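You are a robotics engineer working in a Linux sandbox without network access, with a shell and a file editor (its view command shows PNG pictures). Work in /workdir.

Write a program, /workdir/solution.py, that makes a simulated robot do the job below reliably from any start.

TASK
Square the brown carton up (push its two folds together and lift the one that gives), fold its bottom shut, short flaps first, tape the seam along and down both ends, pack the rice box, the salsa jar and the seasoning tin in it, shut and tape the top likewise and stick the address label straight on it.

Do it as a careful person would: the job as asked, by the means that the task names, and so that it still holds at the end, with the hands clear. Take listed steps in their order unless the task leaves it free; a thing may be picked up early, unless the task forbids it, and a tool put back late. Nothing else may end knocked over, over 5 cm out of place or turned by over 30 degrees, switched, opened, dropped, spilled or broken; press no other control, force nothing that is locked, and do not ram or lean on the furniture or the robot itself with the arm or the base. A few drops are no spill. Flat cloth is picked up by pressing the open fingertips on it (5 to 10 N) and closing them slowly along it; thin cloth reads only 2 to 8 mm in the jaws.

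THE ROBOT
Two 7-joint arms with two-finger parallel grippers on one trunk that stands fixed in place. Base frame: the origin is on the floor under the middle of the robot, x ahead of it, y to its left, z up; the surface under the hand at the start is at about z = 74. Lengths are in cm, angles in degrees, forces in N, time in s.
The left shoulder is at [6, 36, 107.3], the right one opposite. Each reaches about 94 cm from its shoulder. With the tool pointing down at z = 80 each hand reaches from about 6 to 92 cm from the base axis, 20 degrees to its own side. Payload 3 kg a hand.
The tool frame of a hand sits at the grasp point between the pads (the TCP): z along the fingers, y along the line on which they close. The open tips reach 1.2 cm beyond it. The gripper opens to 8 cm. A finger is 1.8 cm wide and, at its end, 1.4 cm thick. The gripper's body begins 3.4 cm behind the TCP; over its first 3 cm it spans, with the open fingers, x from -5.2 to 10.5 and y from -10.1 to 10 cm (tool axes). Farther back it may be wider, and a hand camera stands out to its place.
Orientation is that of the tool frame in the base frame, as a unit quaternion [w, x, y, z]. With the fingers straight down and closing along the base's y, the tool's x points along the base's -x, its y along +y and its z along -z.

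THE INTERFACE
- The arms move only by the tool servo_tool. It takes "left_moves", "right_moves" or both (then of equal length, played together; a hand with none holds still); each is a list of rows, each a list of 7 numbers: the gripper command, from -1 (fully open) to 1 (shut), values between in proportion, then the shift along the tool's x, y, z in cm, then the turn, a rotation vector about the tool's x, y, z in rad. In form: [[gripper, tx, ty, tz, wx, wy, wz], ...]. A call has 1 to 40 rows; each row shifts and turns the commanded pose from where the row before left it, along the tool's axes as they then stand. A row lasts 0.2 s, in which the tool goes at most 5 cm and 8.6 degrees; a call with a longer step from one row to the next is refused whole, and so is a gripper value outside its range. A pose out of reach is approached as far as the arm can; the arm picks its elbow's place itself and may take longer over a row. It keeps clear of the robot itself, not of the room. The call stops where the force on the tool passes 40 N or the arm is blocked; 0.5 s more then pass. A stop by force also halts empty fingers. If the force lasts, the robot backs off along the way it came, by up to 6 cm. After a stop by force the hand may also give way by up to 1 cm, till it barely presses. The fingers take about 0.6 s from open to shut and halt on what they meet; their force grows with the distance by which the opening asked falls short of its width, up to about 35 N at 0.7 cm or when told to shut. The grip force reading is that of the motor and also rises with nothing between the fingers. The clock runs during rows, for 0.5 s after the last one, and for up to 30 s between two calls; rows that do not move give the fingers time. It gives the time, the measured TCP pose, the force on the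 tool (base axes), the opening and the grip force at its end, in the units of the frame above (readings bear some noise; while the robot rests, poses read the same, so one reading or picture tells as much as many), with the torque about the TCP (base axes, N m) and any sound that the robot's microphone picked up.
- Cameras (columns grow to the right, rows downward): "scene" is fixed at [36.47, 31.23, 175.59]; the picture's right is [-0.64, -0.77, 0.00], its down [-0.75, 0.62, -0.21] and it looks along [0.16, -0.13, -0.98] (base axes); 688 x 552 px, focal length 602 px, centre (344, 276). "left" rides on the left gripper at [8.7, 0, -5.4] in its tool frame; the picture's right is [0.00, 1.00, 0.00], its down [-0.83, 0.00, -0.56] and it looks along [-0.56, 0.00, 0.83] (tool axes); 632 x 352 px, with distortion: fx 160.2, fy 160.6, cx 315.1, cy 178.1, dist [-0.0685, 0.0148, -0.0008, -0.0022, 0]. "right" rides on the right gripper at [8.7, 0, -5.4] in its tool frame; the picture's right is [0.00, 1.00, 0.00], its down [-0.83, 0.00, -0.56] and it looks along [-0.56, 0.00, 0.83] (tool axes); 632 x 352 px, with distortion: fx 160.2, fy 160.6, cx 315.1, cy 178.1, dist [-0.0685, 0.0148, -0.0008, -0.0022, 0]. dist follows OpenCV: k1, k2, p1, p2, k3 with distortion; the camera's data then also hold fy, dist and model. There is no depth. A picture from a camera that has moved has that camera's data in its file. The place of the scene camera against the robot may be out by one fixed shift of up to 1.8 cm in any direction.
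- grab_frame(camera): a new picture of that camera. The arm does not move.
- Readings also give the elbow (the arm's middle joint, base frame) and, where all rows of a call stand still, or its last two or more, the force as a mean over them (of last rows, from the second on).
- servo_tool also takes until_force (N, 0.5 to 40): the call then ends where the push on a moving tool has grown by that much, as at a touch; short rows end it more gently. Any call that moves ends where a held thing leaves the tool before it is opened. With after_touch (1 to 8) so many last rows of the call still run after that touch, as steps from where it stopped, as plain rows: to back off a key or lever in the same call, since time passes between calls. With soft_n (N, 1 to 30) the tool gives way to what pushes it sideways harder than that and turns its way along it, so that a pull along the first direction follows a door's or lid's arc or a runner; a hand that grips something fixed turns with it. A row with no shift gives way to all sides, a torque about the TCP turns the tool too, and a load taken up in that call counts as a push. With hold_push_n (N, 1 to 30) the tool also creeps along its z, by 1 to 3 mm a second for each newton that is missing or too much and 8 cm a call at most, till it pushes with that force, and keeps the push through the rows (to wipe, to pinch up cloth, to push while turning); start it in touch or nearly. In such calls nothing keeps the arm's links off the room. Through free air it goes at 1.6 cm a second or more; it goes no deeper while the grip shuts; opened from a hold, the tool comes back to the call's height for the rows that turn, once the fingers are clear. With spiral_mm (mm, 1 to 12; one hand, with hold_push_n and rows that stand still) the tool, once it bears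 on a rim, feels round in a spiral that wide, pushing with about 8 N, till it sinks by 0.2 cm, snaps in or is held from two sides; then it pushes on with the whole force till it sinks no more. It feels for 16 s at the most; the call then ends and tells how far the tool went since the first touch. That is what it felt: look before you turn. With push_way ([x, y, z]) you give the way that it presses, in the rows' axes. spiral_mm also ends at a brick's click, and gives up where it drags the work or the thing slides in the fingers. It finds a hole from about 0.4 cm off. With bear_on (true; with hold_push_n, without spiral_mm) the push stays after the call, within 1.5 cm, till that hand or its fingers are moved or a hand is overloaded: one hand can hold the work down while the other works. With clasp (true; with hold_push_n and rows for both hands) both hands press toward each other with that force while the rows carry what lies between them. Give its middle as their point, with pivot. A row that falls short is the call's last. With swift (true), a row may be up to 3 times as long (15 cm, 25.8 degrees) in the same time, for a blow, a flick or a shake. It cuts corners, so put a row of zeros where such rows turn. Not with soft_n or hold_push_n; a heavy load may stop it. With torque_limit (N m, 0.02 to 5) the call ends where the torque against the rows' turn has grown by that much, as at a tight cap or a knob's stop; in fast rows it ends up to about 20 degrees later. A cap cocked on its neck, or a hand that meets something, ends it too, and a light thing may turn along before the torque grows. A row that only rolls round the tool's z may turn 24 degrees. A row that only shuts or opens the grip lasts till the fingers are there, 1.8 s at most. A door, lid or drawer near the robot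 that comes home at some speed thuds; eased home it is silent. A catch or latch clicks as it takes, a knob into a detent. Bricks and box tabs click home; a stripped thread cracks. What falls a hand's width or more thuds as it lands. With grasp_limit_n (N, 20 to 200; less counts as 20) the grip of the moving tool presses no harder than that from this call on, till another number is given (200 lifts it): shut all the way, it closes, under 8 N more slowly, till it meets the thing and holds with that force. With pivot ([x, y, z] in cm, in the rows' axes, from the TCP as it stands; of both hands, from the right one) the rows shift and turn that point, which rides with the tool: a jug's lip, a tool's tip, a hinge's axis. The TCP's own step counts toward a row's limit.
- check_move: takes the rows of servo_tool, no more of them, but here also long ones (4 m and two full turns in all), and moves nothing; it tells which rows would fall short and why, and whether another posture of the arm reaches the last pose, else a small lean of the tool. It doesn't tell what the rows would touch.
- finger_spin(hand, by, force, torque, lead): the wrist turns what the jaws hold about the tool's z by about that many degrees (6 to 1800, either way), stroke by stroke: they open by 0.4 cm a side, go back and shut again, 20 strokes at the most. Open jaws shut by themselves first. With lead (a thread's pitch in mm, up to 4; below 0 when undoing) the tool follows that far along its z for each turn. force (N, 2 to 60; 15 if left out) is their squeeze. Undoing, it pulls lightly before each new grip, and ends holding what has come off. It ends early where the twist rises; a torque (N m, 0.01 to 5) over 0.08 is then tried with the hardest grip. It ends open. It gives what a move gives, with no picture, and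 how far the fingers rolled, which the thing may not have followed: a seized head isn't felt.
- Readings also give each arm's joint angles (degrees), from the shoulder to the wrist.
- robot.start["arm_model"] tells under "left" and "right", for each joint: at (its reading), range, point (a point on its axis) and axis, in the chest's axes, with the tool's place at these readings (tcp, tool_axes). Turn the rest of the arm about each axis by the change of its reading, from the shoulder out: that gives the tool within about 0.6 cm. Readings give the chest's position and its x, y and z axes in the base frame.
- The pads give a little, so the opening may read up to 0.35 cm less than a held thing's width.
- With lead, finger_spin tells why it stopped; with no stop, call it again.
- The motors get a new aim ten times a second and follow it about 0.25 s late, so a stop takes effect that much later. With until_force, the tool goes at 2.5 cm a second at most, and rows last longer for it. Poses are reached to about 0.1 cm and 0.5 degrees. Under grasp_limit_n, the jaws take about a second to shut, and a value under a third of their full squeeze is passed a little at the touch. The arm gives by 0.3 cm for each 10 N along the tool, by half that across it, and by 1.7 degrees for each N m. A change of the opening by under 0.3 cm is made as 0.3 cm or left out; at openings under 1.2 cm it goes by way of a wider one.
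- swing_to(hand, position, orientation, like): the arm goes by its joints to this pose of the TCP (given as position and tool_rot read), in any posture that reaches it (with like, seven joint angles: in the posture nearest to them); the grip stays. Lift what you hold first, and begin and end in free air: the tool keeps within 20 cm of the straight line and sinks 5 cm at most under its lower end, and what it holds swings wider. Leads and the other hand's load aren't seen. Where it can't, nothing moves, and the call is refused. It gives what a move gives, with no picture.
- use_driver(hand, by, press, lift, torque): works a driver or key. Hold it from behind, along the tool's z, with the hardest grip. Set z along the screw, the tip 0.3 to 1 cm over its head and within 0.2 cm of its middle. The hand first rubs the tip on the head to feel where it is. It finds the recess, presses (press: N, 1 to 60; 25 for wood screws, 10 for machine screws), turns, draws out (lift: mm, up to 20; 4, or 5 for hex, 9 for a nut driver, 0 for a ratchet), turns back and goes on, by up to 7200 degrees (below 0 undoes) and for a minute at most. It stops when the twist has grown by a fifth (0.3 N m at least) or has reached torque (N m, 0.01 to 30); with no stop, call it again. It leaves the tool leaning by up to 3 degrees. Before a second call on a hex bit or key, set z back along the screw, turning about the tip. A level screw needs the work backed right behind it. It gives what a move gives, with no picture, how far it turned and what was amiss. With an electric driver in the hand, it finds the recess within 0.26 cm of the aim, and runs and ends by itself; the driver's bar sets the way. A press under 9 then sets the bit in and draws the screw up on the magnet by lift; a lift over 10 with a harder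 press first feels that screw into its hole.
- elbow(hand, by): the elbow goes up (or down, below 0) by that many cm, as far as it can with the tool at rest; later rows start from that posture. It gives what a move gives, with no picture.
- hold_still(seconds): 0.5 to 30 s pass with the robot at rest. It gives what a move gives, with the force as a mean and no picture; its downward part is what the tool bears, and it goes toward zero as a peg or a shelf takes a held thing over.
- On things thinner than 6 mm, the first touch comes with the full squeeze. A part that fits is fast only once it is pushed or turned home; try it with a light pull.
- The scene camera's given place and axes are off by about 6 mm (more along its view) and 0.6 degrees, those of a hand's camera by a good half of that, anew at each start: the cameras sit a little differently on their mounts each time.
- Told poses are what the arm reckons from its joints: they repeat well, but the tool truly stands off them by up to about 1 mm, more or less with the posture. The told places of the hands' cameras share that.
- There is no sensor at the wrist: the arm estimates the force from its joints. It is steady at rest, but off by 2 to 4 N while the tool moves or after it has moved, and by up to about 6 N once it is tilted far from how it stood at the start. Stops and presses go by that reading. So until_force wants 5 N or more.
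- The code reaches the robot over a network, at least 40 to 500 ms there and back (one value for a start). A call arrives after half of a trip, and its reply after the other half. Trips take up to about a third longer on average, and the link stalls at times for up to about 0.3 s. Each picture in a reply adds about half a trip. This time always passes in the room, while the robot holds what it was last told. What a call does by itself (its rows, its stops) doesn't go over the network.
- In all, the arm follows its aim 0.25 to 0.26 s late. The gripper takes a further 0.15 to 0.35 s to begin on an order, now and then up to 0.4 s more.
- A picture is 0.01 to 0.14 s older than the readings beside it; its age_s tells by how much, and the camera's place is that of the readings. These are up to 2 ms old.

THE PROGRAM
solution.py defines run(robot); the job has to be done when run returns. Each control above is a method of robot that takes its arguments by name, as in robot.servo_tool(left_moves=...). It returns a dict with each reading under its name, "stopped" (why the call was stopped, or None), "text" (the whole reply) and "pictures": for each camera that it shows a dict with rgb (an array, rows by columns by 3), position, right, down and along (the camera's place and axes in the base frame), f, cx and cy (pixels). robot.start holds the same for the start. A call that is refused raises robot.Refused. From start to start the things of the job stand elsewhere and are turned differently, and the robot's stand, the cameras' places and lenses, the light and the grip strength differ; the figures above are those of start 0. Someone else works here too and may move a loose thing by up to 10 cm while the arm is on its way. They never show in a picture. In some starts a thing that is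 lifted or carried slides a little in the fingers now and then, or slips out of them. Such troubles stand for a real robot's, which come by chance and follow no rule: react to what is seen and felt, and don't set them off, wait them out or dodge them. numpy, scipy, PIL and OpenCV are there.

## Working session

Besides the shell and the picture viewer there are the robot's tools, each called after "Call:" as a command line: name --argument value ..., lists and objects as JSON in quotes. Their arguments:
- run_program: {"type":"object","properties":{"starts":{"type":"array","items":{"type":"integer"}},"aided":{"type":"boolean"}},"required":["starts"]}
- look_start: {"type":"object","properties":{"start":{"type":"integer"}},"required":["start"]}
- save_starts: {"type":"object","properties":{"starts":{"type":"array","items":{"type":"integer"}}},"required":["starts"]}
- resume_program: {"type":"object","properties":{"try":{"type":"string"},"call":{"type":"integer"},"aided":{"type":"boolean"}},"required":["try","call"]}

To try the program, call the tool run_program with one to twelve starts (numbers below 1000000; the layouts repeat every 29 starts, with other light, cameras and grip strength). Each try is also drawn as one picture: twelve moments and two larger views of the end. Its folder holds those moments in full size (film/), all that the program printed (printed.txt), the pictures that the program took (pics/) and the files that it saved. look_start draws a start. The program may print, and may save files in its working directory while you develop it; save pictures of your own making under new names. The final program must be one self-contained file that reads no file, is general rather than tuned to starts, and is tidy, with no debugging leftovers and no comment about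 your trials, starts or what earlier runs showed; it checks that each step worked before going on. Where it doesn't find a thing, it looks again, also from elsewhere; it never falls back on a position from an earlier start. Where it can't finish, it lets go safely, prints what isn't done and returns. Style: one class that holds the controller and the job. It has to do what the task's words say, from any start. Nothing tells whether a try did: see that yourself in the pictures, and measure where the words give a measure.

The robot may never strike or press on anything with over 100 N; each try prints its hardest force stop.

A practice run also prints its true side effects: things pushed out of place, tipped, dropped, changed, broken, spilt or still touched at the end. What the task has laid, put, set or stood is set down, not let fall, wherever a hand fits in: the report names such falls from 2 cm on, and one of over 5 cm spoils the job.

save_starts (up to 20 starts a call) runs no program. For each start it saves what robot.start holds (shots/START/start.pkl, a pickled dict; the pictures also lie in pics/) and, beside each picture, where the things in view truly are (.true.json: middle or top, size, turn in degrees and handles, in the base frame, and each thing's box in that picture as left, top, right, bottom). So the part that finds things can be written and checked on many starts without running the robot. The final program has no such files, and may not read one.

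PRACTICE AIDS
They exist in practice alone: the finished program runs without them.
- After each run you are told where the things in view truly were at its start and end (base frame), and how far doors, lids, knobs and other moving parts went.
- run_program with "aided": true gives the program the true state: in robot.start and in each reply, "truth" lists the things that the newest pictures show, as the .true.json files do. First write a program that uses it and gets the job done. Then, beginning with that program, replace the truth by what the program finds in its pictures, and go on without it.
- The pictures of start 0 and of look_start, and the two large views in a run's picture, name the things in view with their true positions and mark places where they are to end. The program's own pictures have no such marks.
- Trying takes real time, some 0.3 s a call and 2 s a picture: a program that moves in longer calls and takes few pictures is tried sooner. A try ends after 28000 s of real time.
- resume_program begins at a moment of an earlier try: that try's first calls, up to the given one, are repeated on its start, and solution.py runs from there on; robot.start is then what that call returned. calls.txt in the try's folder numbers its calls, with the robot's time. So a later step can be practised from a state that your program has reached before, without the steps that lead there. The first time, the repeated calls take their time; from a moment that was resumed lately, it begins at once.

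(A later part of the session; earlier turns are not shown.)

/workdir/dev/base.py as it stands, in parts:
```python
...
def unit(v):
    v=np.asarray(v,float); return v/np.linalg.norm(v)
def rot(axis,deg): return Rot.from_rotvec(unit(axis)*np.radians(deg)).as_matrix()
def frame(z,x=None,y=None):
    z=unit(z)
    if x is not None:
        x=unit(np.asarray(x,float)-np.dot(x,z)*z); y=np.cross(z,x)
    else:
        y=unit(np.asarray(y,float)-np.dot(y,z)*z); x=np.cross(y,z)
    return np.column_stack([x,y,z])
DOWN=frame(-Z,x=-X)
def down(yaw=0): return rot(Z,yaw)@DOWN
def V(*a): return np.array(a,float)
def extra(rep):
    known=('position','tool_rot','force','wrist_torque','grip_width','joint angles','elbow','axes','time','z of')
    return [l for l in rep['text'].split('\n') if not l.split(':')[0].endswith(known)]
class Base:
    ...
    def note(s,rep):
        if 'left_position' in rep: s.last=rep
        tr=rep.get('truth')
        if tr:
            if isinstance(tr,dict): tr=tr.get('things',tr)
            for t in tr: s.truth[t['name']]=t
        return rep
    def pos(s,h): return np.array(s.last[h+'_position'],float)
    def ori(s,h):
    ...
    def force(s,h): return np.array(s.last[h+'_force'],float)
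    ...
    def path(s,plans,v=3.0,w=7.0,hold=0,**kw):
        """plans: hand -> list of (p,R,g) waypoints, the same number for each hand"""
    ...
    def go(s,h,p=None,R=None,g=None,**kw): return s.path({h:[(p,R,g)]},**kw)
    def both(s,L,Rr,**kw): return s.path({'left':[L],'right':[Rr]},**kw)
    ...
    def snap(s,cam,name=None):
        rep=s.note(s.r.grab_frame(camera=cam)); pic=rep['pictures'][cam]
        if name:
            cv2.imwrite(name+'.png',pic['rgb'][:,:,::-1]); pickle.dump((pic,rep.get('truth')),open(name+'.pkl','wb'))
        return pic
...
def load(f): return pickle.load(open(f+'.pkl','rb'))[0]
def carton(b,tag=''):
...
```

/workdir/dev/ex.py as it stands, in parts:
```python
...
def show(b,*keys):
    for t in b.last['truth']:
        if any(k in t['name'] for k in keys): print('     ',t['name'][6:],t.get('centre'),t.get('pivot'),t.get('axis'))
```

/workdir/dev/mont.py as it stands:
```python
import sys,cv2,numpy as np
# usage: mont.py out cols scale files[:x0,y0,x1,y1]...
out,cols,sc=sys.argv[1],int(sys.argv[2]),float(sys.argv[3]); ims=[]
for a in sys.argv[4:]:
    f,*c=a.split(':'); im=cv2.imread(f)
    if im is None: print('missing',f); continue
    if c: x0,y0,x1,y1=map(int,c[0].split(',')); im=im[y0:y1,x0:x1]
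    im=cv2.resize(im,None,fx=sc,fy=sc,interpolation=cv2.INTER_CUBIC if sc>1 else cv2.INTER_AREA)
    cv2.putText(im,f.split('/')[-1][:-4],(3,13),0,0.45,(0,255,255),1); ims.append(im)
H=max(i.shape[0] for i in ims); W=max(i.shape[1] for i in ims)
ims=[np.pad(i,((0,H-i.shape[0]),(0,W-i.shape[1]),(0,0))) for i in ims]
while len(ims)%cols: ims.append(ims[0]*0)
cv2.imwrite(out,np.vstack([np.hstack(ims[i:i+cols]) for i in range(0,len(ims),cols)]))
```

View /workdir/runs/011_start28/s2.png

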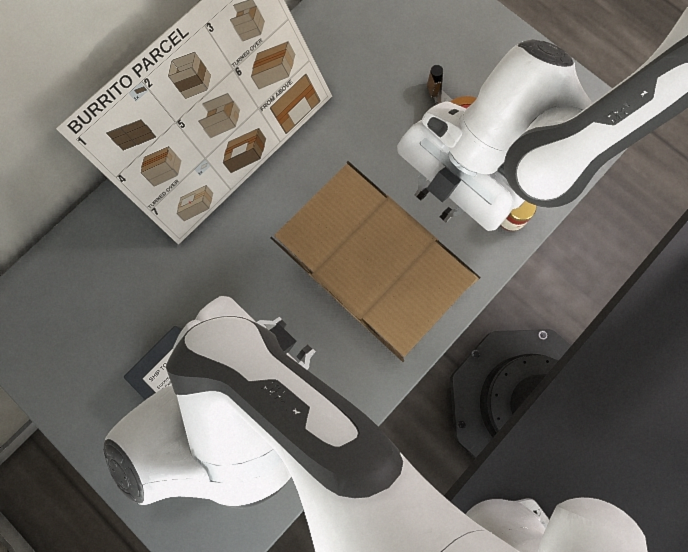

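```bash
cd /workdir && cat > dev/plan.py <<'EOF'
from base import *
def rots(a,t):
    """batch of rotations by t (N) about the unit axis a"""
    K=np.array([[0,-a[2],a[1]],[a[2],0,-a[0]],[-a[1],a[0],0]])
    return np.eye(3)+np.sin(t)[:,None,None]*K+(1-np.cos(t))[:,None,None]*(K@K)
HAND=np.array([(0,y,-7.3,3.6) for y in(-7,-3.5,0,3.5,7)]+[(-3.4,0,-6.5,2.2),(8.7,0,-6.8,2.4),(5,0,-9,2.0),(0,0,-14,4.6),(0,0,-20,5.0)])
class Kin:
    def __init__(s,start,h):
        m=start['arm_model'][h]; c=np.array(start['chest position']); A=np.array(start['chest axes']).T
        s.h=h; s.q0=np.array(m['at']); s.lim=np.array(m['range']); s.pt=np.array(m['point'])@A.T+c
        s.ax=np.array([unit(A@a) for a in m['axis']]); s.tcp=A@np.array(m['tcp'])+c
        s.R0=Rot.from_matrix(A@np.array(m['tool_axes']).T).as_matrix()
    def fk(s,Q):
        N=len(Q); R=np.tile(np.eye(3),(N,1,1)); t=np.zeros((N,3)); P=[];A=[]
        for i in range(7):
            p=R@s.pt[i]+t; P.append(p); A.append(R@s.ax[i])
            R=R@rots(s.ax[i],np.radians(Q[:,i]-s.q0[i])); t=p-R@s.pt[i]
        return R@s.tcp+t,R@s.R0,np.stack(P,1),np.stack(A,1)
    def ik(s,Q,p,R,it=4):
        for k in range(it+1):
            pp,RR,P,A=s.fk(Q)
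            e=np.c_[(p-pp)/100,Rot.from_matrix(R@RR.transpose(0,2,1)).as_rotvec()]
            err=np.linalg.norm(e,axis=1)
            if k==it or err.max()<1e-3: return Q,err
            J=np.concatenate([np.cross(A,pp[:,None]-P)/100,A],2)
            dq=(J@np.linalg.solve(J.transpose(0,2,1)@J+1e-4*np.eye(6),e[...,None]))[...,0]
            dq*=np.minimum(1,0.4/(np.abs(dq).max(1)+1e-9))[:,None]
            Q=np.clip(Q+np.degrees(dq),s.lim[:,0],s.lim[:,1])
    def seeds(s,p,R,n=120):
        rng=np.random.default_rng(0); lo,hi=s.lim.T
        Q=rng.uniform(lo*0.8,hi*0.9,(n,7)); Q[:,1]=rng.uniform(-60,70,n); Q[:,3]=rng.uniform(40,160,n); Q[:,0]=rng.uniform(-100,100,n); Q[:,2]=rng.uniform(-100,100,n)
        Q,err=s.ik(Q,p,R,30); return Q[err<3e-3]
    def balls(s,Q):
        p,R,P,A=s.fk(Q); out=[]
        for a,b,r,ks in((1,2,7,(0.5,0.75,1)),(3,4,6.5,(0,0.2,0.4,0.6,0.8,1))):
            out+=[np.c_[P[:,a]+(P[:,b]-P[:,a])*k,np.full(len(Q),r)] for k in ks]
        out+=[np.c_[p+R@b[:3],np.full(len(Q),b[3])] for b in HAND]
        return np.stack(out,1)
    def follow(s,Q,poses):
        out=[];bad=np.zeros(len(Q))
        for p,R in poses:
            Q,err=s.ik(Q,p,R); bad=np.maximum(bad,err); out.append(Q)
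        return np.stack(out,1),bad
    def cost(s,T,others=None):
        N,M,_=T.shape; Q=T.reshape(-1,7)
        m=np.minimum(Q-s.lim[:,0],s.lim[:,1]-Q); m[:,3]=np.minimum(Q[:,3]-22,176-Q[:,3])
        c=(np.maximum(0,1-m/25)**2).sum(1)*3
        B=s.balls(Q); side=1 if s.h=='left' else -1
        c+=np.maximum(0,1-(B[:,:9,2]-B[:,:9,3]-74).min(1)/12)**2*6
        c+=np.maximum(0,(40-side*B[:,3,1])/30)**2*0.5+np.maximum(0,(130-B[:,3,2])/25)**2*0.5
        if others is not None:
            d=np.linalg.norm(B[:,:,None,:3]-others[None,None,:,:3],axis=-1)-B[:,:,None,3]-others[None,None,:,3]
            c+=np.maximum(0,1-d.min((1,2))/10)**2*6
        return c.reshape(N,M).max(1)
    def best(s,poses,others=None,near=None):
        Q=s.seeds(*poses[0])
        if not len(Q): return None,99,None
        T,bad=s.follow(Q,poses); c=s.cost(T,others)+np.where(bad>5e-3,20+bad*100,0)
        if near is not None: c=c+np.abs(Q-near).max(1)/300
        i=np.argmin(c); return Q[i],c[i],T[i]
def dense(ws,v=5,w=12):
    out=[ws[0][:2]]
    for wp in ws[1:]:
        p0,R0=out[-1]; p=p0 if wp[0] is None else wp[0]; R=R0 if len(wp)<2 or wp[1] is None else wp[1]
        rv=Rot.from_matrix(R0.T@R).as_rotvec(); n=int(max(1,np.ceil(np.linalg.norm(p-p0)/v),np.ceil(np.degrees(np.linalg.norm(rv))/w)))
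        out+=[(p0+(p-p0)*k/n,R0@Rot.from_rotvec(rv*k/n).as_matrix()) for k in range(1,n+1)]
    return out
def quat(R):
    x,y,z,w=Rot.from_matrix(R).as_quat(); return [float(w),float(x),float(y),float(z)]
def kin(b,h):
    if not hasattr(b,'K'):
        st=b.r.start if 'arm_model' in b.r.start else pickle.load(open('/workdir/shots/28/start.pkl','rb'))
        b.K={k:Kin(st,k) for k in('left','right')}
    return b.K[h]
def joints(b,h): return np.array(b.last[h+'_joint angles'])
def swing(b,h,ws):
    """go by joints to ws[0] in the posture that suits the whole path ws"""
    o='left' if h=='right' else 'right'
    q,c,T=kin(b,h).best(dense(ws),near=joints(b,h))
    print('  swing',h,'cost %.2f'%c,q.round(0),'end',T[-1].round(0))
    b.note(b.r.swing_to(hand=h,position=list(map(float,ws[0][0])),orientation=quat(ws[0][1]),like=list(map(float,q))))
    b.cmd[h]=(ws[0][0],ws[0][1]); print('    got',joints(b,h).round(0),b.pos(h),'t',b.last['time'],extra(b.last)[:2])
Base.swing=swing; Base.joints=joints
EOF
cat > solution.py <<'EOF'
import sys; sys.path.insert(0,'/workdir/dev')
from ex import *
from plan import *
def run(robot):
    b=Base(robot); b.g={'left':0.0,'right':0.0}
    print(list(robot.start.keys()))
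    c=V(51.6,17.25,85.7); c2=V(55,8,87.2)
    h='left'; sg=1; t=35
    def W(cc,a,back=0,g=1):
        R=rot(Y,a)@rot(Y,-(90-t))@DOWN
        return (cc+rot(Y,a)@V(-11.0,sg*8.15,0)-R@V(0,0,back),R,g)
    hi=74+18.2
    ws=[W(V(c[0],c[1],hi),0)]
    for k in np.linspace(0,1,10)[1:]:
        cc=c+(c2-c)*k; cc[2]=hi; ws.append(W(cc,90*k))
    b.go('right',b.pos('right')+V(0,-15,10))
    b.go('left',b.pos('left')+V(0,5,15))
    pre=W(c+Z*20,0,6,0)
    b.swing(h,[pre,W(c,0,6),W(c,0)]+ws+[W(c2,90)])
    b.path({h:[W(c,0,6,0),W(c,0,0,0)]},v=2); b.st('at'); b.carton()
    b.go(h,*W(c,0),hold=4); b.st('grip'); b.carton()
    b.path({h:ws[:1]},v=2,hold=2); b.st('up'); b.carton(); b.snap('scene','a')
    b.path({h:ws[1:6]},v=2,hold=2); b.st('half'); b.carton()
    b.path({h:ws[6:]},v=2,hold=2); b.st('turned'); b.carton(); b.snap('scene','b')
    b.go(h,*W(c2,90),v=1,hold=2); b.st('down'); b.carton()
    b.go(h,*W(c2,90,0,0),hold=4); b.st('open'); b.carton()
    b.go(h,b.pos(h)+Z*8); b.carton(); b.snap('scene','c'); show(b,'carton')
EOF
cd dev && python3 -c "
from plan import *
import time
st=pickle.load(open('../shots/28/start.pkl','rb')); K=Kin(st,'left')
t=time.time(); print(K.best(dense([(V(40,25,100),DOWN),(V(40,25,85),rot(Y,-55)@DOWN),(V(55,16,98),rot(Y,35)@DOWN)]))[:2],time.time()-t)"
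```

```text
(array([-50.33, -64.92,  64.14, 153.34,  56.31,  78.38, -26.  ]), np.float64(4.380032516678023)) 0.07230162620544434
```

Call:
resume_program --try "011_start28" --call 11 --aided true

```text
start 28: the program ran to its end; ended at 67 s after 4 calls; force stops 0; side effects: none; picture: runs/018_start28/film.png
truly, at the start (base frame, cm): brown carton middle [51.5, 24.0, 74.2], turned -90.0 degrees; rice box middle [50.7, 58.5, 77.6], turned -49.0 degrees; brown carton inside top [47.0, 24.0, 82.3], turned -90.0 degrees; salsa jar middle [41.0, -9.8, 77.5], turned -90.0 degrees; seasoning tin middle [65.2, 42.9, 77.7], turned -22.0 degrees; address label middle [62.0, 53.0, 81.5], turned -90.0 degrees; brown carton back wall middle [51.5, 8.0, 75.1], turned to 178.0 degrees (shut 90.0, open 0.0); brown carton back bottom flap middle [42.4, 8.0, 75.1], turned to 0.0 degrees (shut 90.0, open 0.0); brown carton back top flap middle [60.6, 8.0, 75.1], turned to 0.0 degrees (shut 90.0, open 0.0); brown carton front bottom flap middle [42.4, 24.0, 74.2], turned to 0.0 degrees (shut 90.0, open 0.0); brown carton left wall middle [51.5, 27.5, 74.8], turned to 2.0 degrees (shut 90.0, open 0.0); brown carton left bottom flap middle [42.7, 27.5, 74.8], turned to 0.0 degrees (shut 90.0, open 0.0); label feeder middle [64.6, 53.0, 77.7], turned -90.0 degrees; brown carton front top flap middle [60.6, 24.0, 74.2], turned to 0.0 degrees (shut 90.0, open 0.0); brown carton left top flap middle [60.2, 27.5, 74.8], turned to 0.0 degrees (shut 90.0, open 0.0); red tape gun middle [55.4, -18.1, 76.9], turned 10.0 degrees
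truly, at the end (base frame, cm): brown carton middle [51.6, 25.4, 85.7], turned -90.0 degrees; rice box middle [50.7, 58.5, 77.6], turned -49.0 degrees; salsa jar middle [41.0, -9.8, 77.5], turned -90.0 degrees; seasoning tin middle [65.2, 42.9, 77.7], turned -22.0 degrees; address label middle [62.0, 53.0, 81.5], turned -90.0 degrees; brown carton left bottom flap middle [42.8, 18.8, 97.3], turned to 0.0 degrees (shut 90.0, open 0.0); brown carton front bottom flap middle [42.5, 25.5, 85.7], turned to 0.0 degrees (shut 90.0, open 0.0); brown carton left wall middle [51.6, 18.7, 97.3], turned to 82.4 degrees (shut 90.0, open 0.0); brown carton back bottom flap middle [42.4, 9.1, 85.8], turned to 0.0 degrees (shut 90.0, open 0.0); red tape gun middle [55.4, -18.1, 76.9], turned 10.0 degrees; brown carton back wall middle [51.5, 9.1, 85.8], turned to 97.6 degrees (shut 90.0, open 0.0); brown carton left top flap middle [60.3, 18.7, 97.3], turned to 0.0 degrees (shut 90.0, open 0.0); brown carton back top flap middle [60.6, 9.0, 85.8], turned to 0.0 degrees (shut 90.0, open 0.0); brown carton front top flap middle [60.7, 25.4, 85.7], turned to 0.1 degrees (shut 90.0, open 0.0)
truly, parts that move: brown carton back wall turns from 90 (shut) to 0 (open) degrees: 178 at the start, 97.6 to 178 on the way, 97.6 at the end; brown carton back bottom flap turns from 90 (shut) to 0 (open) degrees: 0 at the start, 0 to 0 on the way, 0 at the end; brown carton back top flap turns from 90 (shut) to 0 (open) degrees: 0 at the start, 0 to 0 on the way, 0 at the end; brown carton front bottom flap turns from 90 (shut) to 0 (open) degrees: 0 at the start, 0 to 0 on the way, 0 at the end; brown carton left wall turns from 90 (shut) to 0 (open) degrees: 2 at the start, 2 to 82.4 on the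 way, 82.4 at the end; brown carton left bottom flap turns from 90 (shut) to 0 (open) degrees: 0 at the start, 0 to 0 on the way, 0 at the end; brown carton front top flap turns from 90 (shut) to 0 (open) degrees: 0 at the start, 0 to 0.1 on the way, 0.1 at the end; brown carton left top flap turns from 90 (shut) to 0 (open) degrees: 0 at the start, 0 to 0 on the way, 0 at the end
['stopped', 'text', 'time', 'left_position', 'left_tool_rot', 'left_force', 'left_wrist_torque', 'left_grip_width', 'left_finger_force', 'left_joint angles', 'left_elbow', 'right_position', 'right_tool_rot', 'right_force', 'right_wrist_torque', 'right_grip_width', 'right_finger_force', 'right_joint angles', 'right_elbow', 'chest position', 'chest axes', 'taken', 'truth', 'pictures', 'arm_model']
  swing left cost 30.03 [ 17. -45.  33. 163. 135. -24. -93.] end [-115.  -36.  122.   98.   32.  100.   -2.]
    got [ 17. -45.  33. 164. 134. -23. -93.] [ 35.69  25.39 109.09] t 65.4 []
  !! short left [40.6 25.4 85.7] [ 35.69  25.39 100.47] [-6.2, -50.5, 66.5, 171.3, 140.9, -3.0, -78.3] ["left hand out of reach, approached as far as the arm can: row 5 (row 5: the arm would meet the robot's body; short by 1.4 cm and 0.0 degrees)"]
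```

```bash
cd /workdir/dev && cat > f1.py <<'EOF'
from plan import *
st=pickle.load(open('../shots/28/start.pkl','rb'))
for h,sg in(('right',-1),('left',1)):
  K=Kin(st,h)
  for t in(35,50,65):
    for flip in(0,180):
      row=[]
      for cx in(44,52,62,72):
        for cy in (0,17):
          c=V(cx,cy,85.7); c2=V(max(cx,54),cy,87.2)
          def W(cc,a,back=0):
            R=rot(Y,a)@rot(Y,-(90-t))@down(flip)
            return (cc+rot(Y,a)@V(-11.0,sg*8.15,0)-R@V(0,0,back),R)
          ws=[W(c+Z*20,0,6),W(c,0,6),W(c,0),W(c+Z*6,0),W(c2+Z*5,90),W(c2,90)]
          row.append(K.best(dense(ws))[1])
      print(h,t,flip,np.array(row).round(1))
EOF
python3 f1.py
```

```text
right 35 0 [ 2.5  0.5  1.3  0.7  1.4 26.4 29.4 44. ]
right 35 180 [ 1.5  0.2  0.6  0.2  0.1 25.  28.4 44. ]
right 50 0 [ 1.6 23.1  0.7 25.5 22.6 31.4 36.  52.5]
right 50 180 [ 1.2 22.5  0.3 22.  22.2 30.3 36.1 52.2]
right 65 0 [ 0.9 26.4  0.4 26.4 27.1 44.1 42.6 60.6]
right 65 180 [ 0.9 25.3  0.2 25.4 27.1 43.6 42.8 60.6]
left 35 0 [ 2.5 40.4  1.3 29.2  1.4  3.1 29.4 27.5]
left 35 180 [  1.5 206.2   0.6  32.7   0.1   1.3  28.5  26.8]
left 50 0 [ 1.6 99.   0.7 33.  22.8  0.8 36.1 30.3]
left 50 180 [ 1.2 99.   0.3 33.1 22.3  0.4 36.3 30.2]
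left 65 0 [ 0.9 40.7  0.4  2.  27.2 24.4 42.7 36.4]
left 65 180 [ 0.9 41.   0.2  2.  27.2 24.3 42.9 36.2]
```

```bash
cd /workdir && cat > solution.py <<'EOF'
import sys; sys.path.insert(0,'/workdir/dev')
from ex import *
from plan import *
def run(robot):
    b=Base(robot); b.g={'left':0.0,'right':0.0}
    c=V(51.6,17.25,85.7); c2=V(55,8,87.2)
    h='right'; sg=-1; t=30
    def W(cc,a,back=0,g=1):
        R=rot(Y,a)@rot(Y,-(90-t))@down(180)
        return (cc+rot(Y,a)@V(-11.0,sg*8.15,0)-R@V(0,0,back),R,g)
    hi=74+18.2
    ws=[W(V(c[0],c[1],hi),0)]
    for k in np.linspace(0,1,10)[1:]:
        cc=c+(c2-c)*k; cc[2]=hi; ws.append(W(cc,90*k))
    b.both((b.pos('left')+V(0,15,20),),(b.pos('right')+V(-10,-10,10),))
    pre=W(c+V(-2,-8,20),0,6,0)
    b.swing(h,[pre,W(c,0,6),W(c,0)]+ws+[W(c2,90)])
    b.path({h:[W(c,0,6,0),W(c,0,0,0)]},v=2); b.st('at'); b.carton()
    b.go(h,*W(c,0),hold=4); b.st('grip'); b.carton()
    b.path({h:ws[:1]},v=2,hold=2); b.st('up'); b.carton(); b.snap('scene','a')
    b.path({h:ws[1:6]},v=2,hold=2); b.st('half'); b.carton()
    b.path({h:ws[6:]},v=2,hold=2); b.st('turned'); b.carton(); b.snap('scene','b')
    b.go(h,*W(c2,90),v=1,hold=2); b.st('down'); b.carton()
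    b.go(h,*W(c2,90,0,0),hold=4); b.st('open'); b.carton()
    b.go(h,b.pos(h)+Z*8); b.carton(); b.snap('scene','c')
EOF
```

```text
(no output)
```

Call:
resume_program --try "011_start28" --call 11 --aided true

```text
start 28: the program ran to its end; ended at 84 s after 13 calls; force stops 0; side effects: none; picture: runs/019_start28/film.png
truly, at the start (base frame, cm): brown carton middle [51.5, 24.0, 74.2], turned -90.0 degrees; rice box middle [50.7, 58.5, 77.6], turned -49.0 degrees; brown carton inside top [47.0, 24.0, 82.3], turned -90.0 degrees; salsa jar middle [41.0, -9.8, 77.5], turned -90.0 degrees; seasoning tin middle [65.2, 42.9, 77.7], turned -22.0 degrees; address label middle [62.0, 53.0, 81.5], turned -90.0 degrees; brown carton back wall middle [51.5, 8.0, 75.1], turned to 178.0 degrees (shut 90.0, open 0.0); brown carton back bottom flap middle [42.4, 8.0, 75.1], turned to 0.0 degrees (shut 90.0, open 0.0); brown carton back top flap middle [60.6, 8.0, 75.1], turned to 0.0 degrees (shut 90.0, open 0.0); brown carton front bottom flap middle [42.4, 24.0, 74.2], turned to 0.0 degrees (shut 90.0, open 0.0); brown carton left wall middle [51.5, 27.5, 74.8], turned to 2.0 degrees (shut 90.0, open 0.0); brown carton left bottom flap middle [42.7, 27.5, 74.8], turned to 0.0 degrees (shut 90.0, open 0.0); label feeder middle [64.6, 53.0, 77.7], turned -90.0 degrees; brown carton front top flap middle [60.6, 24.0, 74.2], turned to 0.0 degrees (shut 90.0, open 0.0); brown carton left top flap middle [60.2, 27.5, 74.8], turned to 0.0 degrees (shut 90.0, open 0.0); red tape gun middle [55.4, -18.1, 76.9], turned 10.0 degrees
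truly, at the end (base frame, cm): brown carton middle [53.6, 16.4, 87.1], turned -172.0 degrees; rice box middle [50.7, 58.5, 77.6], turned -49.0 degrees; brown carton inside top [54.7, 8.3, 91.6], turned -172.0 degrees; salsa jar middle [41.0, -9.8, 77.5], turned -90.0 degrees; seasoning tin middle [65.2, 42.9, 77.7], turned -22.0 degrees; address label middle [62.0, 53.0, 81.5], turned -90.0 degrees; brown carton back bottom flap middle [55.2, 0.1, 96.3], turned to -0.3 degrees (shut 90.0, open 0.0); brown carton right bottom flap middle [42.9, 6.7, 95.9], turned to 0.0 degrees (shut 90.0, open 0.0); brown carton left bottom flap middle [66.0, 9.8, 95.9], turned to 0.0 degrees (shut 90.0, open 0.0); brown carton back wall middle [55.2, 0.1, 87.1], turned to 92.3 degrees (shut 90.0, open 0.0); brown carton front bottom flap middle [53.6, 16.4, 96.3], turned to 0.0 degrees (shut 90.0, open 0.0); brown carton right wall middle [42.9, 6.7, 87.1], turned to 87.7 degrees (shut 90.0, open 0.0); brown carton left wall middle [66.0, 9.8, 87.1], turned to 87.7 degrees (shut 90.0, open 0.0); brown carton back top flap middle [55.2, 0.1, 78.0], turned to 0.0 degrees (shut 90.0, open 0.0); brown carton right top flap middle [42.9, 6.7, 78.4], turned to 0.8 degrees (shut 90.0, open 0.0); brown carton left top flap middle [66.0, 9.8, 78.4], turned to 0.0 degrees (shut 90.0, open 0.0)
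truly, parts that move: brown carton back wall turns from 90 (shut) to 0 (open) degrees: 178 at the start, 77.9 to 178 on the way, 92.3 at the end; brown carton back bottom flap turns from 90 (shut) to 0 (open) degrees: 0 at the start, -2.3 to 0 on the way, -0.3 at the end; brown carton back top flap turns from 90 (shut) to 0 (open) degrees: 0 at the start, 0 to 0 on the way, 0 at the end; brown carton front bottom flap turns from 90 (shut) to 0 (open) degrees: 0 at the start, 0 to 0 on the way, 0 at the end; brown carton left wall turns from 90 (shut) to 0 (open) degrees: 2 at the start, 2 to 102.1 on the way, 87.7 at the end; brown carton left bottom flap turns from 90 (shut) to 0 (open) degrees: 0 at the start, 0 to 0 on the way, 0 at the end; brown carton front top flap turns from 90 (shut) to 0 (open) degrees: 0 at the start, 0 to 0.1 on the way, 0.1 at the end; brown carton left top flap turns from 90 (shut) to 0 (open) degrees: 0 at the start, 0 to 0 on the way, 0 at the end
  swing right cost 0.56 [ 18. -32.  45. 152. -58.  36. -72.] end [ -17.   57.   71.   85.  -29.   94. -124.]
    got [ 19. -32.  45. 151. -58.  36. -72.] [ 33.41   1.11 108.7 ] t 64.2 []
at t=67.7 | l [ 51.42  50.78 119.97] F[ 0.1 -0.2 -1.7] w4.0 g0.0 | r [40.64  9.11 85.73] F[-0.7  1.1  1.6] w4.0 g0.1  
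      baB0 baT0 baW98 frB0 frT0 leB0 leT0 leW82 | [51.6, 25.5, 85.7] y-90.0 t82
grip t=69.8 | l [ 51.43  50.76 119.97] F[-0.3 -0.4 -2.1] w4.0 g0.1 | r [40.67  9.06 85.73] F[-0.5  0.3  2.1] w0.53 g32.4  
      baB-0 baT0 baW98 frB0 frT0 leB0 leT0 leW82 | [51.6, 25.5, 85.7] y-90.0 t82
up t=71.7 | l [ 51.44  50.75 119.96] F[ 0.1  0.4 -0.8] w4.0 g0.0 | r [40.66  9.14 92.2 ] F[ 0.7  2.2 -0.1] w0.51 g32.2  
      baB-0 baT0 baW78 frB0 frT0 leB0 leT0 leW102 | [51.3, 24.8, 86.8] y-91.0 t82
half t=75.0 | l [ 51.44  50.76 119.97] F[ 0.7 -0.8 -0.9] w4.0 g0.1 | r [ 46.42   3.98 100.62] F[-0.3  1.   0. ] w0.51 g32.5  
      baB-0 baT0 baW92 frB0 frT0 leB0 leT0 leW88 | [52.2, 20.4, 91.2] y-170.0 t86
turned t=77.7 | l [ 51.45  50.76 119.96] F[ 0.5 -0.2 -0.6] w4.0 g0.0 | r [ 55.09  -0.02 103.21] F[-2.1  2.9 -1.6] w0.53 g32.2  
      baB-2 baT0 baW91 frB0 frT0 leB0 leT0 leW89 | [53.7, 16.0, 91.4] y-173.0 t87
down t=80.0 | l [ 51.44  50.76 119.97] F[ 0.5 -0.3 -0.5] w4.0 g0.0 | r [55.03 -0.04 98.21] F[ 0.   2.2 -0.5] w0.51 g31.7  
      baB-0 baT0 baW92 frB0 leB0 leT0 leW88 riB0 riT1 riW88 | [53.6, 16.3, 87.2] y-173.0 t90
open t=82.1 | l [ 51.44  50.76 119.97] F[ 0.5 -0.3 -0.5] w4.0 g0.1 | r [55.02 -0.04 98.21] F[-0.2  2.4 -0.1] w4.02 g0.0  
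      baB-0 baT0 baW92 frB0 leB0 leT0 leW88 riB0 riT1 riW88 | [53.6, 16.4, 87.1] y-172.0 t90
      baB-0 baT0 baW92 frB0 leB0 leT0 leW88 riB0 riT1 riW88 | [53.6, 16.4, 87.1] y-172.0 t90
```

```bash
cd /workdir && python3 dev/mont.py pics/m.png 3 0.7 runs/019_start28/a.png runs/019_start28/b.png runs/019_start28/c.png; cat runs/019_start28/calls.txt | tail -14
```

```text
11 57.6 s grab_frame
12 60.2 s servo_tool
13 64.2 s swing_to
14 67.7 s servo_tool
15 69.8 s servo_tool
16 71.7 s servo_tool
17 71.8 s grab_frame
18 75.0 s servo_tool
19 77.7 s servo_tool
20 77.8 s grab_frame
21 80.0 s servo_tool
22 82.1 s servo_tool
23 83.4 s servo_tool
24 83.6 s grab_frame
```

View /workdir/pics/m.png

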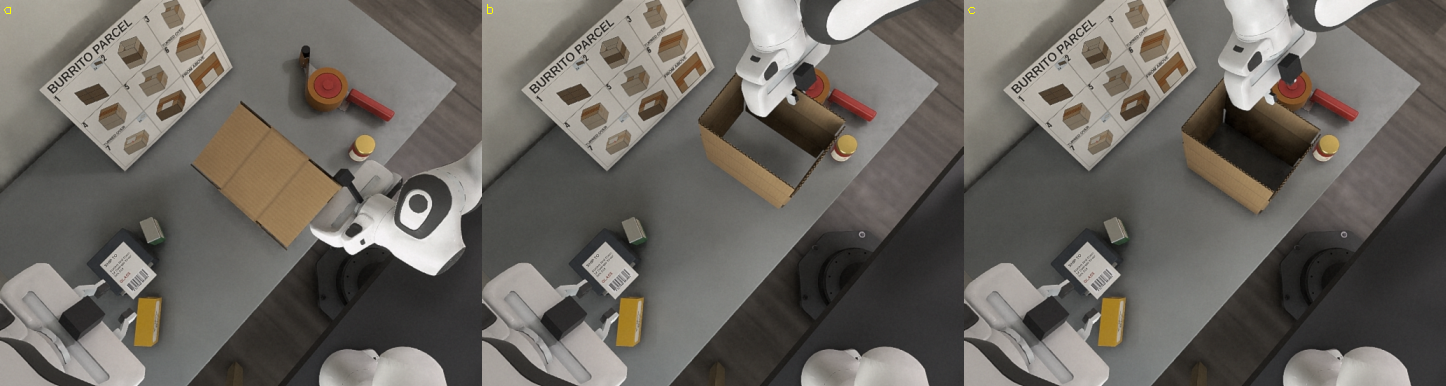

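```bash
cd /workdir
cat >> dev/ex.py <<'EOF'
def fl(b,tag=''):
    tr={t['name']:t for t in b.last.get('truth',[])}
    o=' '.join(f"{n.split()[2][:2]}{n.split()[3][0].upper()}{t['now']:.0f}" for n,t in sorted(tr.items()) if 'now' in t and 'carton' in n and (abs(t['now'])>0.5 or 'bottom' in n) and 'back wall' not in n and 'right wall' not in n)
    t=tr.get('brown carton')
    print(tag,'t%.0f'%b.last['time'],'L',b.force('left'),'R',b.force('right'),o,t and (t['centre'],t['yaw'],t['tilt']),(b.last.get('stopped') or '')[:60],b.last.get('sound') or '')
EOF
cat > solution.py <<'EOF'
import sys; sys.path.insert(0,'/workdir/dev')
from ex import *
from plan import *
def run(robot):
    b=Base(robot); b.g={'left':-1.0,'right':-1.0}
    c=V(54.45,8.25,0); e=rot(Z,8)@X; n=rot(Z,8)@Y
    def S(s,h):
        return [(c+sg*e*(11.65-s+5.4)+Z*(91.85+h+1.2),frame(-Z,x=sg*n),-1) for sg in(1,-1)]
    def mv(pts,tag,**kw):
        ws=[S(*p) for p in pts]; b.path({'left':[w[0] for w in ws],'right':[w[1] for w in ws]},v=1.5,hold=3,**kw); fl(b,tag)
    b.go('right',V(40,-10,112))
    for i,h in enumerate(('left','right')): b.swing(h,[S(-2,14)[i],S(-2,6)[i],S(4,-2)[i]])
    mv([(-1.5,6.5)],'pre')
    mv([(1,6.3)],'a');mv([(2.5,5.5)],'b');mv([(4,3.5)],'c');mv([(4.5,1.5),(4.5,0.3)],'90'); b.snap('scene','a')
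    mv([(4,3.5),(0,7.5),(-1,9)],'rel')
    mv([(0,7.5),(4,3.5),(4.5,0.3),(4,-0.7)],'105')
    mv([(4,3.5),(0,7.5)],'rel')
    mv([(4,3.5),(4,-0.7),(3.8,-1.5)],'120')
    mv([(3.6,-2.1)],'135'); mv([(3.6,-2.8)],'140')
    mv([(4,3.5),(0,10)],'rel'); b.snap('scene','b')
EOF
```

```text
(no output)
```

Call:
resume_program --try "019_start28" --call 24 --aided true

```text
start 28: the program ran to its end; ended at 120 s after 17 calls; force stops 0; side effects: none; picture: runs/020_start28/film.png
truly, at the start (base frame, cm): brown carton middle [51.5, 24.0, 74.2], turned -90.0 degrees; rice box middle [50.7, 58.5, 77.6], turned -49.0 degrees; brown carton inside top [47.0, 24.0, 82.3], turned -90.0 degrees; salsa jar middle [41.0, -9.8, 77.5], turned -90.0 degrees; seasoning tin middle [65.2, 42.9, 77.7], turned -22.0 degrees; address label middle [62.0, 53.0, 81.5], turned -90.0 degrees; brown carton back wall middle [51.5, 8.0, 75.1], turned to 178.0 degrees (shut 90.0, open 0.0); brown carton back bottom flap middle [42.4, 8.0, 75.1], turned to 0.0 degrees (shut 90.0, open 0.0); brown carton back top flap middle [60.6, 8.0, 75.1], turned to 0.0 degrees (shut 90.0, open 0.0); brown carton front bottom flap middle [42.4, 24.0, 74.2], turned to 0.0 degrees (shut 90.0, open 0.0); brown carton left wall middle [51.5, 27.5, 74.8], turned to 2.0 degrees (shut 90.0, open 0.0); brown carton left bottom flap middle [42.7, 27.5, 74.8], turned to 0.0 degrees (shut 90.0, open 0.0); label feeder middle [64.6, 53.0, 77.7], turned -90.0 degrees; brown carton front top flap middle [60.6, 24.0, 74.2], turned to 0.0 degrees (shut 90.0, open 0.0); brown carton left top flap middle [60.2, 27.5, 74.8], turned to 0.0 degrees (shut 90.0, open 0.0); red tape gun middle [55.4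, -18.1, 76.9], turned 10.0 degrees
truly, at the end (base frame, cm): brown carton middle [53.4, 16.5, 87.1], turned -171.0 degrees; rice box middle [50.7, 58.5, 77.6], turned -49.0 degrees; brown carton inside top [54.6, 8.4, 91.6], turned -171.0 degrees; salsa jar middle [41.0, -9.8, 77.5], turned -90.0 degrees; seasoning tin middle [65.2, 42.9, 77.7], turned -22.0 degrees; address label middle [62.0, 53.0, 81.5], turned -90.0 degrees; brown carton left bottom flap middle [62.1, 9.6, 92.8], turned to 76.1 degrees (shut 90.0, open 0.0); brown carton right bottom flap middle [46.8, 7.2, 92.8], turned to 76.0 degrees (shut 90.0, open 0.0); brown carton right wall middle [42.9, 6.6, 87.1], turned to 89.0 degrees (shut 90.0, open 0.0); brown carton left wall middle [66.0, 10.1, 87.1], turned to 89.0 degrees (shut 90.0, open 0.0); brown carton back bottom flap middle [55.6, 0.4, 96.3], turned to 0.9 degrees (shut 90.0, open 0.0); brown carton front bottom flap middle [53.4, 16.4, 96.3], turned to 1.0 degrees (shut 90.0, open 0.0); brown carton back wall middle [55.6, 0.3, 87.1], turned to 91.0 degrees (shut 90.0, open 0.0); brown carton right top flap middle [43.0, 6.7, 78.4], turned to 0.8 degrees (shut 90.0, open 0.0); brown carton left top flap middle [66.0, 10.1, 78.4], turned to 0.0 degrees (shut 90.0, open 0.0); leaflet middle [92.9, 16.0, 87.3], turned -90.0 degrees
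truly, parts that move: brown carton back wall turns from 90 (shut) to 0 (open) degrees: 178 at the start, 77.9 to 178 on the way, 91 at the end; brown carton back bottom flap turns from 90 (shut) to 0 (open) degrees: 0 at the start, -2.3 to 0.9 on the way, 0.9 at the end; brown carton back top flap turns from 90 (shut) to 0 (open) degrees: 0 at the start, 0 to 0.4 on the way, 0.2 at the end; brown carton front bottom flap turns from 90 (shut) to 0 (open) degrees: 0 at the start, 0 to 1 on the way, 1 at the end; brown carton left wall turns from 90 (shut) to 0 (open) degrees: 2 at the start, 2 to 102.1 on the way, 89 at the end; brown carton left bottom flap turns from 90 (shut) to 0 (open) degrees: 0 at the start, 0 to 141.4 on the way, 76.1 at the end; brown carton front top flap turns from 90 (shut) to 0 (open) degrees: 0 at the start, 0 to 0.8 on the way, 0.8 at the end; brown carton left top flap turns from 90 (shut) to 0 (open) degrees: 0 at the start, 0 to 0 on the way, 0 at the end
  swing left cost 0.27 [ -3.  36.  34.  72. -20.  77. -52.] end [ -5.  35.  33.  99. -23.  53. -45.]
    got [ -2.  36.  33.  72. -19.  77. -52.] [ 73.34  10.9  107.02] t 88.5 []
  swing right cost 0.30 [ -3. -11.  55. 126.  10.  61. -51.] end [ -1.  22.  52. 125. -26.  43. -30.]
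    got [ -3. -11.  55. 126.  10.  61. -51.] [ 35.55   5.57 107.07] t 91.3 []
pre t94 L [ 0.3 -1.  -1.1] R [-1.1  1.1  1.2] baB-0 frB0 leB0 leW88 riB0 riT1 ([53.6, 16.4, 87.1], -172.0, 90)  
a t95 L [ 4.  -0.4 -1.7] R [-3.5  0.7  1.4] baB-0 frB0 leB10 leW88 riB11 riT1 ([53.5, 16.4, 87.2], -172.0, 90)  
b t97 L [3.8 1.  3.5] R [-3.3 -0.1  5. ] baB-0 frB0 leB25 leW89 riB26 riT1 ([53.6, 16.4, 87.1], -172.0, 90)  
c t99 L [ 0.8 -0.2  5. ] R [-1.7  0.7  6.8] baB-0 frB0 leB48 leW89 riB49 riT1 ([53.6, 16.4, 87.1], -172.0, 90)  
90 t101 L [ 1.9 -0.8  5.7] R [-0.5  3.1  5.9] baB1 frB1 leB84 leW89 riB84 riT1 ([53.5, 16.4, 87.1], -172.0, 90)  
rel t104 L [ 0.5 -0.7 -0.7] R [ 0.1  2.1 -0.3] baB1 frB1 leB43 leW89 ([53.5, 16.4, 87.1], -172.0, 90)  
105 t107 L [-3.8  0.1  5.3] R [4.8 2.9 6.9] baB1 frB1 leB102 leW89 ([53.5, 16.4, 87.1], -172.0, 90)  
rel t110 L [ 1.4  1.  -0.4] R [-0.6  1.8  0. ] baB1 frB1 frT1 leB53 leW89 ([53.5, 16.5, 87.1], -172.0, 90)  
120 t113 L [-0.1 -1.6  6.2] R [1.6 1.5 7.3] baB1 frB1 frT1 leB118 leW89 ([53.5, 16.5, 87.1], -172.0, 90)  
135 t114 L [-1.1  0.7  6.4] R [1.3 2.6 6.7] baB1 frB1 frT1 leB132 leW89 ([53.5, 16.5, 87.1], -172.0, 90)  
140 t116 L [-1.1 -2.3  2.9] R [1.7 3.  4.6] baB1 frB1 frT1 leB141 leW89 ([53.5, 16.5, 87.1], -172.0, 90)  
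rel t119 L [-0.2  0.  -0.6] R [0.2 1.5 0.3] baB1 frB1 frT1 leB76 leW89 ([53.4, 16.5, 87.1], -171.0, 90)
```

```bash
cd /workdir && tail -18 runs/020_start28/calls.txt | tr '\n' ';'
cat > solution.py <<'EOF'
import sys; sys.path.insert(0,'/workdir/dev')
from ex import *
from plan import *
def run(robot):
    b=Base(robot); b.g={'left':-1.0,'right':-1.0}
    c=V(54.45,8.35,0); e=rot(Z,8.5)@X; n=rot(Z,8.5)@Y
    def S(s,h):
        out=[]
        for sg in(1,-1):
            R=rot(e,-sg*20)@frame(-Z,x=sg*n)
            out.append((c+sg*n*(8.2-s)+Z*(92.2+h)-R@V(-0.9,0,1.2),R,-1))
        return out
    def mv(pts,tag,**kw):
        ws=[S(*p) for p in pts]; b.path({'left':[w[0] for w in ws],'right':[w[1] for w in ws]},v=1.5,hold=3,**kw); fl(b,tag)
    b.both((b.pos('left')+V(0,5,10),),(b.pos('right')+V(0,-5,10),))
    for i,h in enumerate(('left','right')): b.swing(h,[S(-8,17)[i],S(-2,6)[i],S(4,-2)[i]])
    mv([(-2,12),(-1.5,6.5)],'pre')
    mv([(1,6.3)],'a');mv([(2.5,5.7)],'b');mv([(3.5,4.7)],'c');mv([(4.2,3.3)],'d');mv([(4.5,1.5)],'e');mv([(4.5,0.3)],'90'); b.snap('scene','a')
    mv([(4,3.5),(0,7.5),(-1,9)],'rel')
    mv([(0,7.5),(4,3.5),(4.5,0.3),(4.5,-0.7)],'105')
    mv([(4.5,-1.4)],'110')
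    mv([(4,3.5),(0,10)],'rel'); b.snap('scene','b')
EOF
```

```text
24 83.6 s grab_frame;25 85.8 s servo_tool;26 88.5 s swing_to;27 91.3 s swing_to;28 93.8 s servo_tool;29 95.4 s servo_tool;30 97.1 s servo_tool;31 98.8 s servo_tool;32 100.7 s servo_tool;33 100.8 s grab_frame;34 104.0 s servo_tool;35 107.3 s servo_tool;36 110.0 s servo_tool;37 112.9 s servo_tool;38 114.3 s servo_tool;39 115.8 s servo_tool;40 119.3 s servo_tool;41 119.4 s grab_frame;
```

Call:
resume_program --try "020_start28" --call 36 --aided true

```text
start 28: the program ran to its end; ended at 133 s after 16 calls; force stops 9, the hardest at 60 N; side effects: parcel back bottom is still touched; parcel front bottom is still touched; picture: runs/021_start28/film.png
truly, at the start (base frame, cm): brown carton middle [51.5, 24.0, 74.2], turned -90.0 degrees; rice box middle [50.7, 58.5, 77.6], turned -49.0 degrees; brown carton inside top [47.0, 24.0, 82.3], turned -90.0 degrees; salsa jar middle [41.0, -9.8, 77.5], turned -90.0 degrees; seasoning tin middle [65.2, 42.9, 77.7], turned -22.0 degrees; address label middle [62.0, 53.0, 81.5], turned -90.0 degrees; brown carton back wall middle [51.5, 8.0, 75.1], turned to 178.0 degrees (shut 90.0, open 0.0); brown carton back bottom flap middle [42.4, 8.0, 75.1], turned to 0.0 degrees (shut 90.0, open 0.0); brown carton back top flap middle [60.6, 8.0, 75.1], turned to 0.0 degrees (shut 90.0, open 0.0); brown carton front bottom flap middle [42.4, 24.0, 74.2], turned to 0.0 degrees (shut 90.0, open 0.0); brown carton left wall middle [51.5, 27.5, 74.8], turned to 2.0 degrees (shut 90.0, open 0.0); brown carton left bottom flap middle [42.7, 27.5, 74.8], turned to 0.0 degrees (shut 90.0, open 0.0); label feeder middle [64.6, 53.0, 77.7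], turned -90.0 degrees; brown carton front top flap middle [60.6, 24.0, 74.2], turned to 0.0 degrees (shut 90.0, open 0.0); brown carton left top flap middle [60.2, 27.5, 74.8], turned to 0.0 degrees (shut 90.0, open 0.0); red tape gun middle [55.4, -18.1, 76.9], turned 10.0 degrees
truly, at the end (base frame, cm): brown carton middle [53.6, 16.2, 87.1], turned -172.0 degrees; rice box middle [50.7, 58.5, 77.6], turned -49.0 degrees; brown carton inside top [54.8, 8.1, 91.6], turned -172.0 degrees; salsa jar middle [41.0, -9.8, 77.5], turned -90.0 degrees; seasoning tin middle [65.2, 42.9, 77.7], turned -22.0 degrees; address label middle [62.0, 53.0, 81.5], turned -90.0 degrees; brown carton front bottom flap middle [53.6, 15.9, 96.3], turned to 3.9 degrees (shut 90.0, open 0.0); brown carton back bottom flap middle [56.0, 0.2, 96.3], turned to 3.9 degrees (shut 90.0, open 0.0); brown carton back wall middle [56.0, 0.0, 87.1], turned to 90.1 degrees (shut 90.0, open 0.0); brown carton left bottom flap middle [63.2, 9.3, 94.3], turned to 51.9 degrees (shut 90.0, open 0.0); brown carton right bottom flap middle [46.4, 6.8, 94.3], turned to 51.7 degrees (shut 90.0, open 0.0); brown carton back top flap middle [56.0, 0.0, 78.0], turned to 0.6 degrees (shut 90.0, open 0.0); brown carton front top flap middle [53.6, 16.1, 78.0], turned to 1.1 degrees (shut 90.0, open 0.0); brown carton left top flap middle [66.4, 9.8, 78.4], turned to 0.0 degrees (shut 90.0, open 0.0); red tape gun middle [55.4, -18.1, 76.9], turned 10.0 degrees; leaflet middle [92.9, 16.0, 87.3], turned -90.0 degrees
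truly, parts that move: brown carton back wall turns from 90 (shut) to 0 (open) degrees: 178 at the start, 90.1 to 178 on the way, 90.1 at the end; brown carton back bottom flap turns from 90 (shut) to 0 (open) degrees: 0 at the start, -0.3 to 4 on the way, 3.9 at the end; brown carton back top flap turns from 90 (shut) to 0 (open) degrees: 0 at the start, 0 to 1.8 on the way, 0.6 at the end; brown carton front bottom flap turns from 90 (shut) to 0 (open) degrees: 0 at the start, 0 to 4 on the way, 3.9 at the end; brown carton left wall turns from 90 (shut) to 0 (open) degrees: 2 at the start, 2 to 89.9 on the way, 89.9 at the end; brown carton left bottom flap turns from 90 (shut) to 0 (open) degrees: 0 at the start, 0 to 100.5 on the way, 51.9 at the end; brown carton front top flap turns from 90 (shut) to 0 (open) degrees: 0 at the start, 0 to 1.3 on the way, 1.1 at the end; brown carton left top flap turns from 90 (shut) to 0 (open) degrees: 0 at the start, 0 to 0 on the way, 0 at the end
  swing left cost 0.21 [-13. -18.  18. 135.  29.  61. -91.] end [ -5.   9.  29. 138.  29.  26. -84.]
    got [-14. -18.  19. 135.  29.  61. -91.] [ 51.89  25.61 110.02] t 114.2 []
  swing right cost 0.11 [-25.   2.  48. 115.  21.  60. -85.] end [ -5.  29.  42. 117.  -2.  32. -65.]
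    got [-20.   2.  43. 115.  21.  60. -85.] [ 57.01  -8.87 109.99] t 115.7 []
pre t119 L [ 1.4 -0.5  0.8] R [-0.3  2.1  0.8] baB1 frB1 frT1 leB52 leW88 riB52 ([53.5, 16.4, 87.1], -172.0, 90)  
a t121 L [-1.6 16.5  0.1] R [  2.9 -16.7   1.3] baB4 baT1 frB4 frT1 leB52 leW90 riB52 ([53.4, 16.3, 87.1], -172.0, 90)  
b t122 L [0.3 2.2 0.9] R [1.  0.1 0.6] baB4 baT1 frB4 leB52 leW90 riB52 ([53.4, 16.2, 87.2], -172.0, 90) stopped in row 3 (left hand): the force on the tool passed i 
c t123 L [ 0.6  3.1 -0.1] R [ 0.8 -1.7 -0.1] baB4 baT1 frB4 leB52 leW90 riB52 ([53.4, 16.2, 87.1], -172.0, 90) stopped in row 3 (left hand): the force on the tool passed i 
d t124 L [-0.4  4.5 -0.5] R [ 0.9 -3.1  0.7] baB4 frB4 frT1 leB52 leW90 riB52 ([53.4, 16.1, 87.1], -172.0, 90) stopped in row 3 (left hand): the force on the tool passed i 
e t126 L [0.1 4.5 0.6] R [ 0.2 -3.2  0.9] baB4 frB4 frT1 leB52 leW90 riB52 ([53.5, 16.1, 87.1], -172.0, 90) stopped in row 3 (left hand): the force on the tool passed i 
90 t127 L [-0.1  4.9  0. ] R [-0.1 -3.1  0.7] baB4 baT1 frB4 frT1 leB52 leW90 riB52 ([53.5, 16.0, 87.1], -172.0, 90) stopped in row 3 (left hand): the force on the tool passed i 
rel t128 L [-0.6  5.5  0.5] R [-0.4 -4.7  0.9] baB4 baT1 frB4 frT1 leB52 riB52 riT1 ([53.5, 16.0, 87.2], -172.0, 90) stopped in row 3 (left hand): the force on the tool passed i 
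105 t130 L [ 0.1  3.6 -1.2] R [ 0.9 -2.5  0.1] baB4 baT2 frB4 leB52 riB52 riT1 ([53.4, 16.2, 87.1], -172.0, 90) stopped in row 8 (left hand): the force on the tool passed i 
110 t132 L [2.7 3.8 0.4] R [ 1.7 -1.4  0.3] baB4 baT2 frB4 leB52 riB52 riT1 ([53.6, 16.2, 87.1], -171.0, 90) stopped in row 4 (left hand): the force on the tool passed i 
rel t133 L [0.6 6.2 0. ] R [ 1.4 -4.7  1.8] baB4 frB4 frT1 leB52 riB52 riT1 ([53.6, 16.2, 87.1], -172.0, 90) stopped in row 3 (left hand): the force on the tool passed i
```

```bash
cd /workdir
python3 - <<'EOF'
s=open('/workdir/dev/base.py').read()
s=s.replace("        return rep\n    def go(","        if rep['stopped'] and s.fatal and not kw.get('until_force'):\n            s.st('STOP'); print(rep['stopped']); s.snap('scene','stop'); raise SystemExit\n        return rep\n    def go(")
open('/workdir/dev/base.py','w').write(s)
EOF
cat >> dev/ex.py <<'EOF'
def two(b,L,R,tag,v=1.5,hold=2,**kw):
    b.path({k:w for k,w in(('left',L),('right',R)) if w},v=v,hold=hold,**kw); fl(b,tag)
def shut(b,c,yaw,z0):
    """z0: height of the long flaps' hinges"""
    e=rot(Z,yaw)@X; n=rot(Z,yaw)@Y
    P=lambda x,y,h: c+e*x+n*y+Z*(z0+h+1.2)
    RL=frame(-Z,x=n); RR=frame(-Z,x=-n)
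    far=lambda s,h:(P(11.65-s-4,4.0,h-0.35),RL,-1)
    near=lambda s,h:(P(-11.65+s-5.4,-3,h-0.35),RR,-1)
    b.swing('right',[near(-2,17),near(-1,6),near(4,0)]); b.swing('left',[far(-1.5,17),far(-1,6),far(7.65,0)])
    two(b,[far(-1.5,6.8)],[near(-1.5,6.8)],'pre',v=3)
    two(b,[far(*p) for p in((0,6.8),(1.6,6.3),(3,5.4),(4.3,4),(5,3))],[near(*p) for p in((0,6.8),(1.6,6.3),(3.5,4.5),(4.2,2),(4.2,0))],'mid')
    two(b,[far(*p) for p in((6.2,1.8),(7.65,0.9),(7.65,0.1))],None,'both held')
    RR=frame(-Z,x=e)
    rl=lambda s,h:(P(6.5,-8.2+s-5.4,h),RR,-1)
    two(b,None,[near(3,3),near(0,10)],'off',v=3)
    two(b,None,[(P(-16,-18,10),),(P(-4,-20,12),RR),rl(-2,10),rl(-1.2,7.4)],'pre',v=3)
    two(b,None,[rl(*p) for p in((-0.2,7.4),(1,6.4),(2,5.4))],'a')
    two(b,None,[rl(*p) for p in((3.2,4.2),(4.3,2.2),(4.6,0.25))],'right shut')
    RL2=frame(-Z,x=-e)
    ll=lambda s,h:(P(-5,8.2-s-4,h),RL2,-1)
    two(b,[(P(0,4,10),)],None,'up',v=3); b.snap('scene','a')
    two(b,[(P(-5,8,11),RL2),ll(-1.2,10),ll(-1.2,7.4)],None,'pre',v=3)
    two(b,[ll(*p) for p in((-0.2,7.4),(1,6.4),(2,5.4))],None,'a')
    two(b,[ll(*p) for p in((3.2,4.2),(4,2.2),(4.2,0.1))],None,'left shut')
    two(b,None,[rl(4.6,5),rl(-5,10)],'right off',v=3); b.snap('scene','b')
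EOF
cat > solution.py <<'EOF'
import sys; sys.path.insert(0,'/workdir/dev')
from ex import *
from plan import *
def run(robot):
    b=Base(robot); b.g={'left':-1.0,'right':-1.0}
    b.go('right',V(40,-10,112))
    shut(b,V(54.45,8.25,0),8,92.2)
EOF
```

```text
(no output)
```

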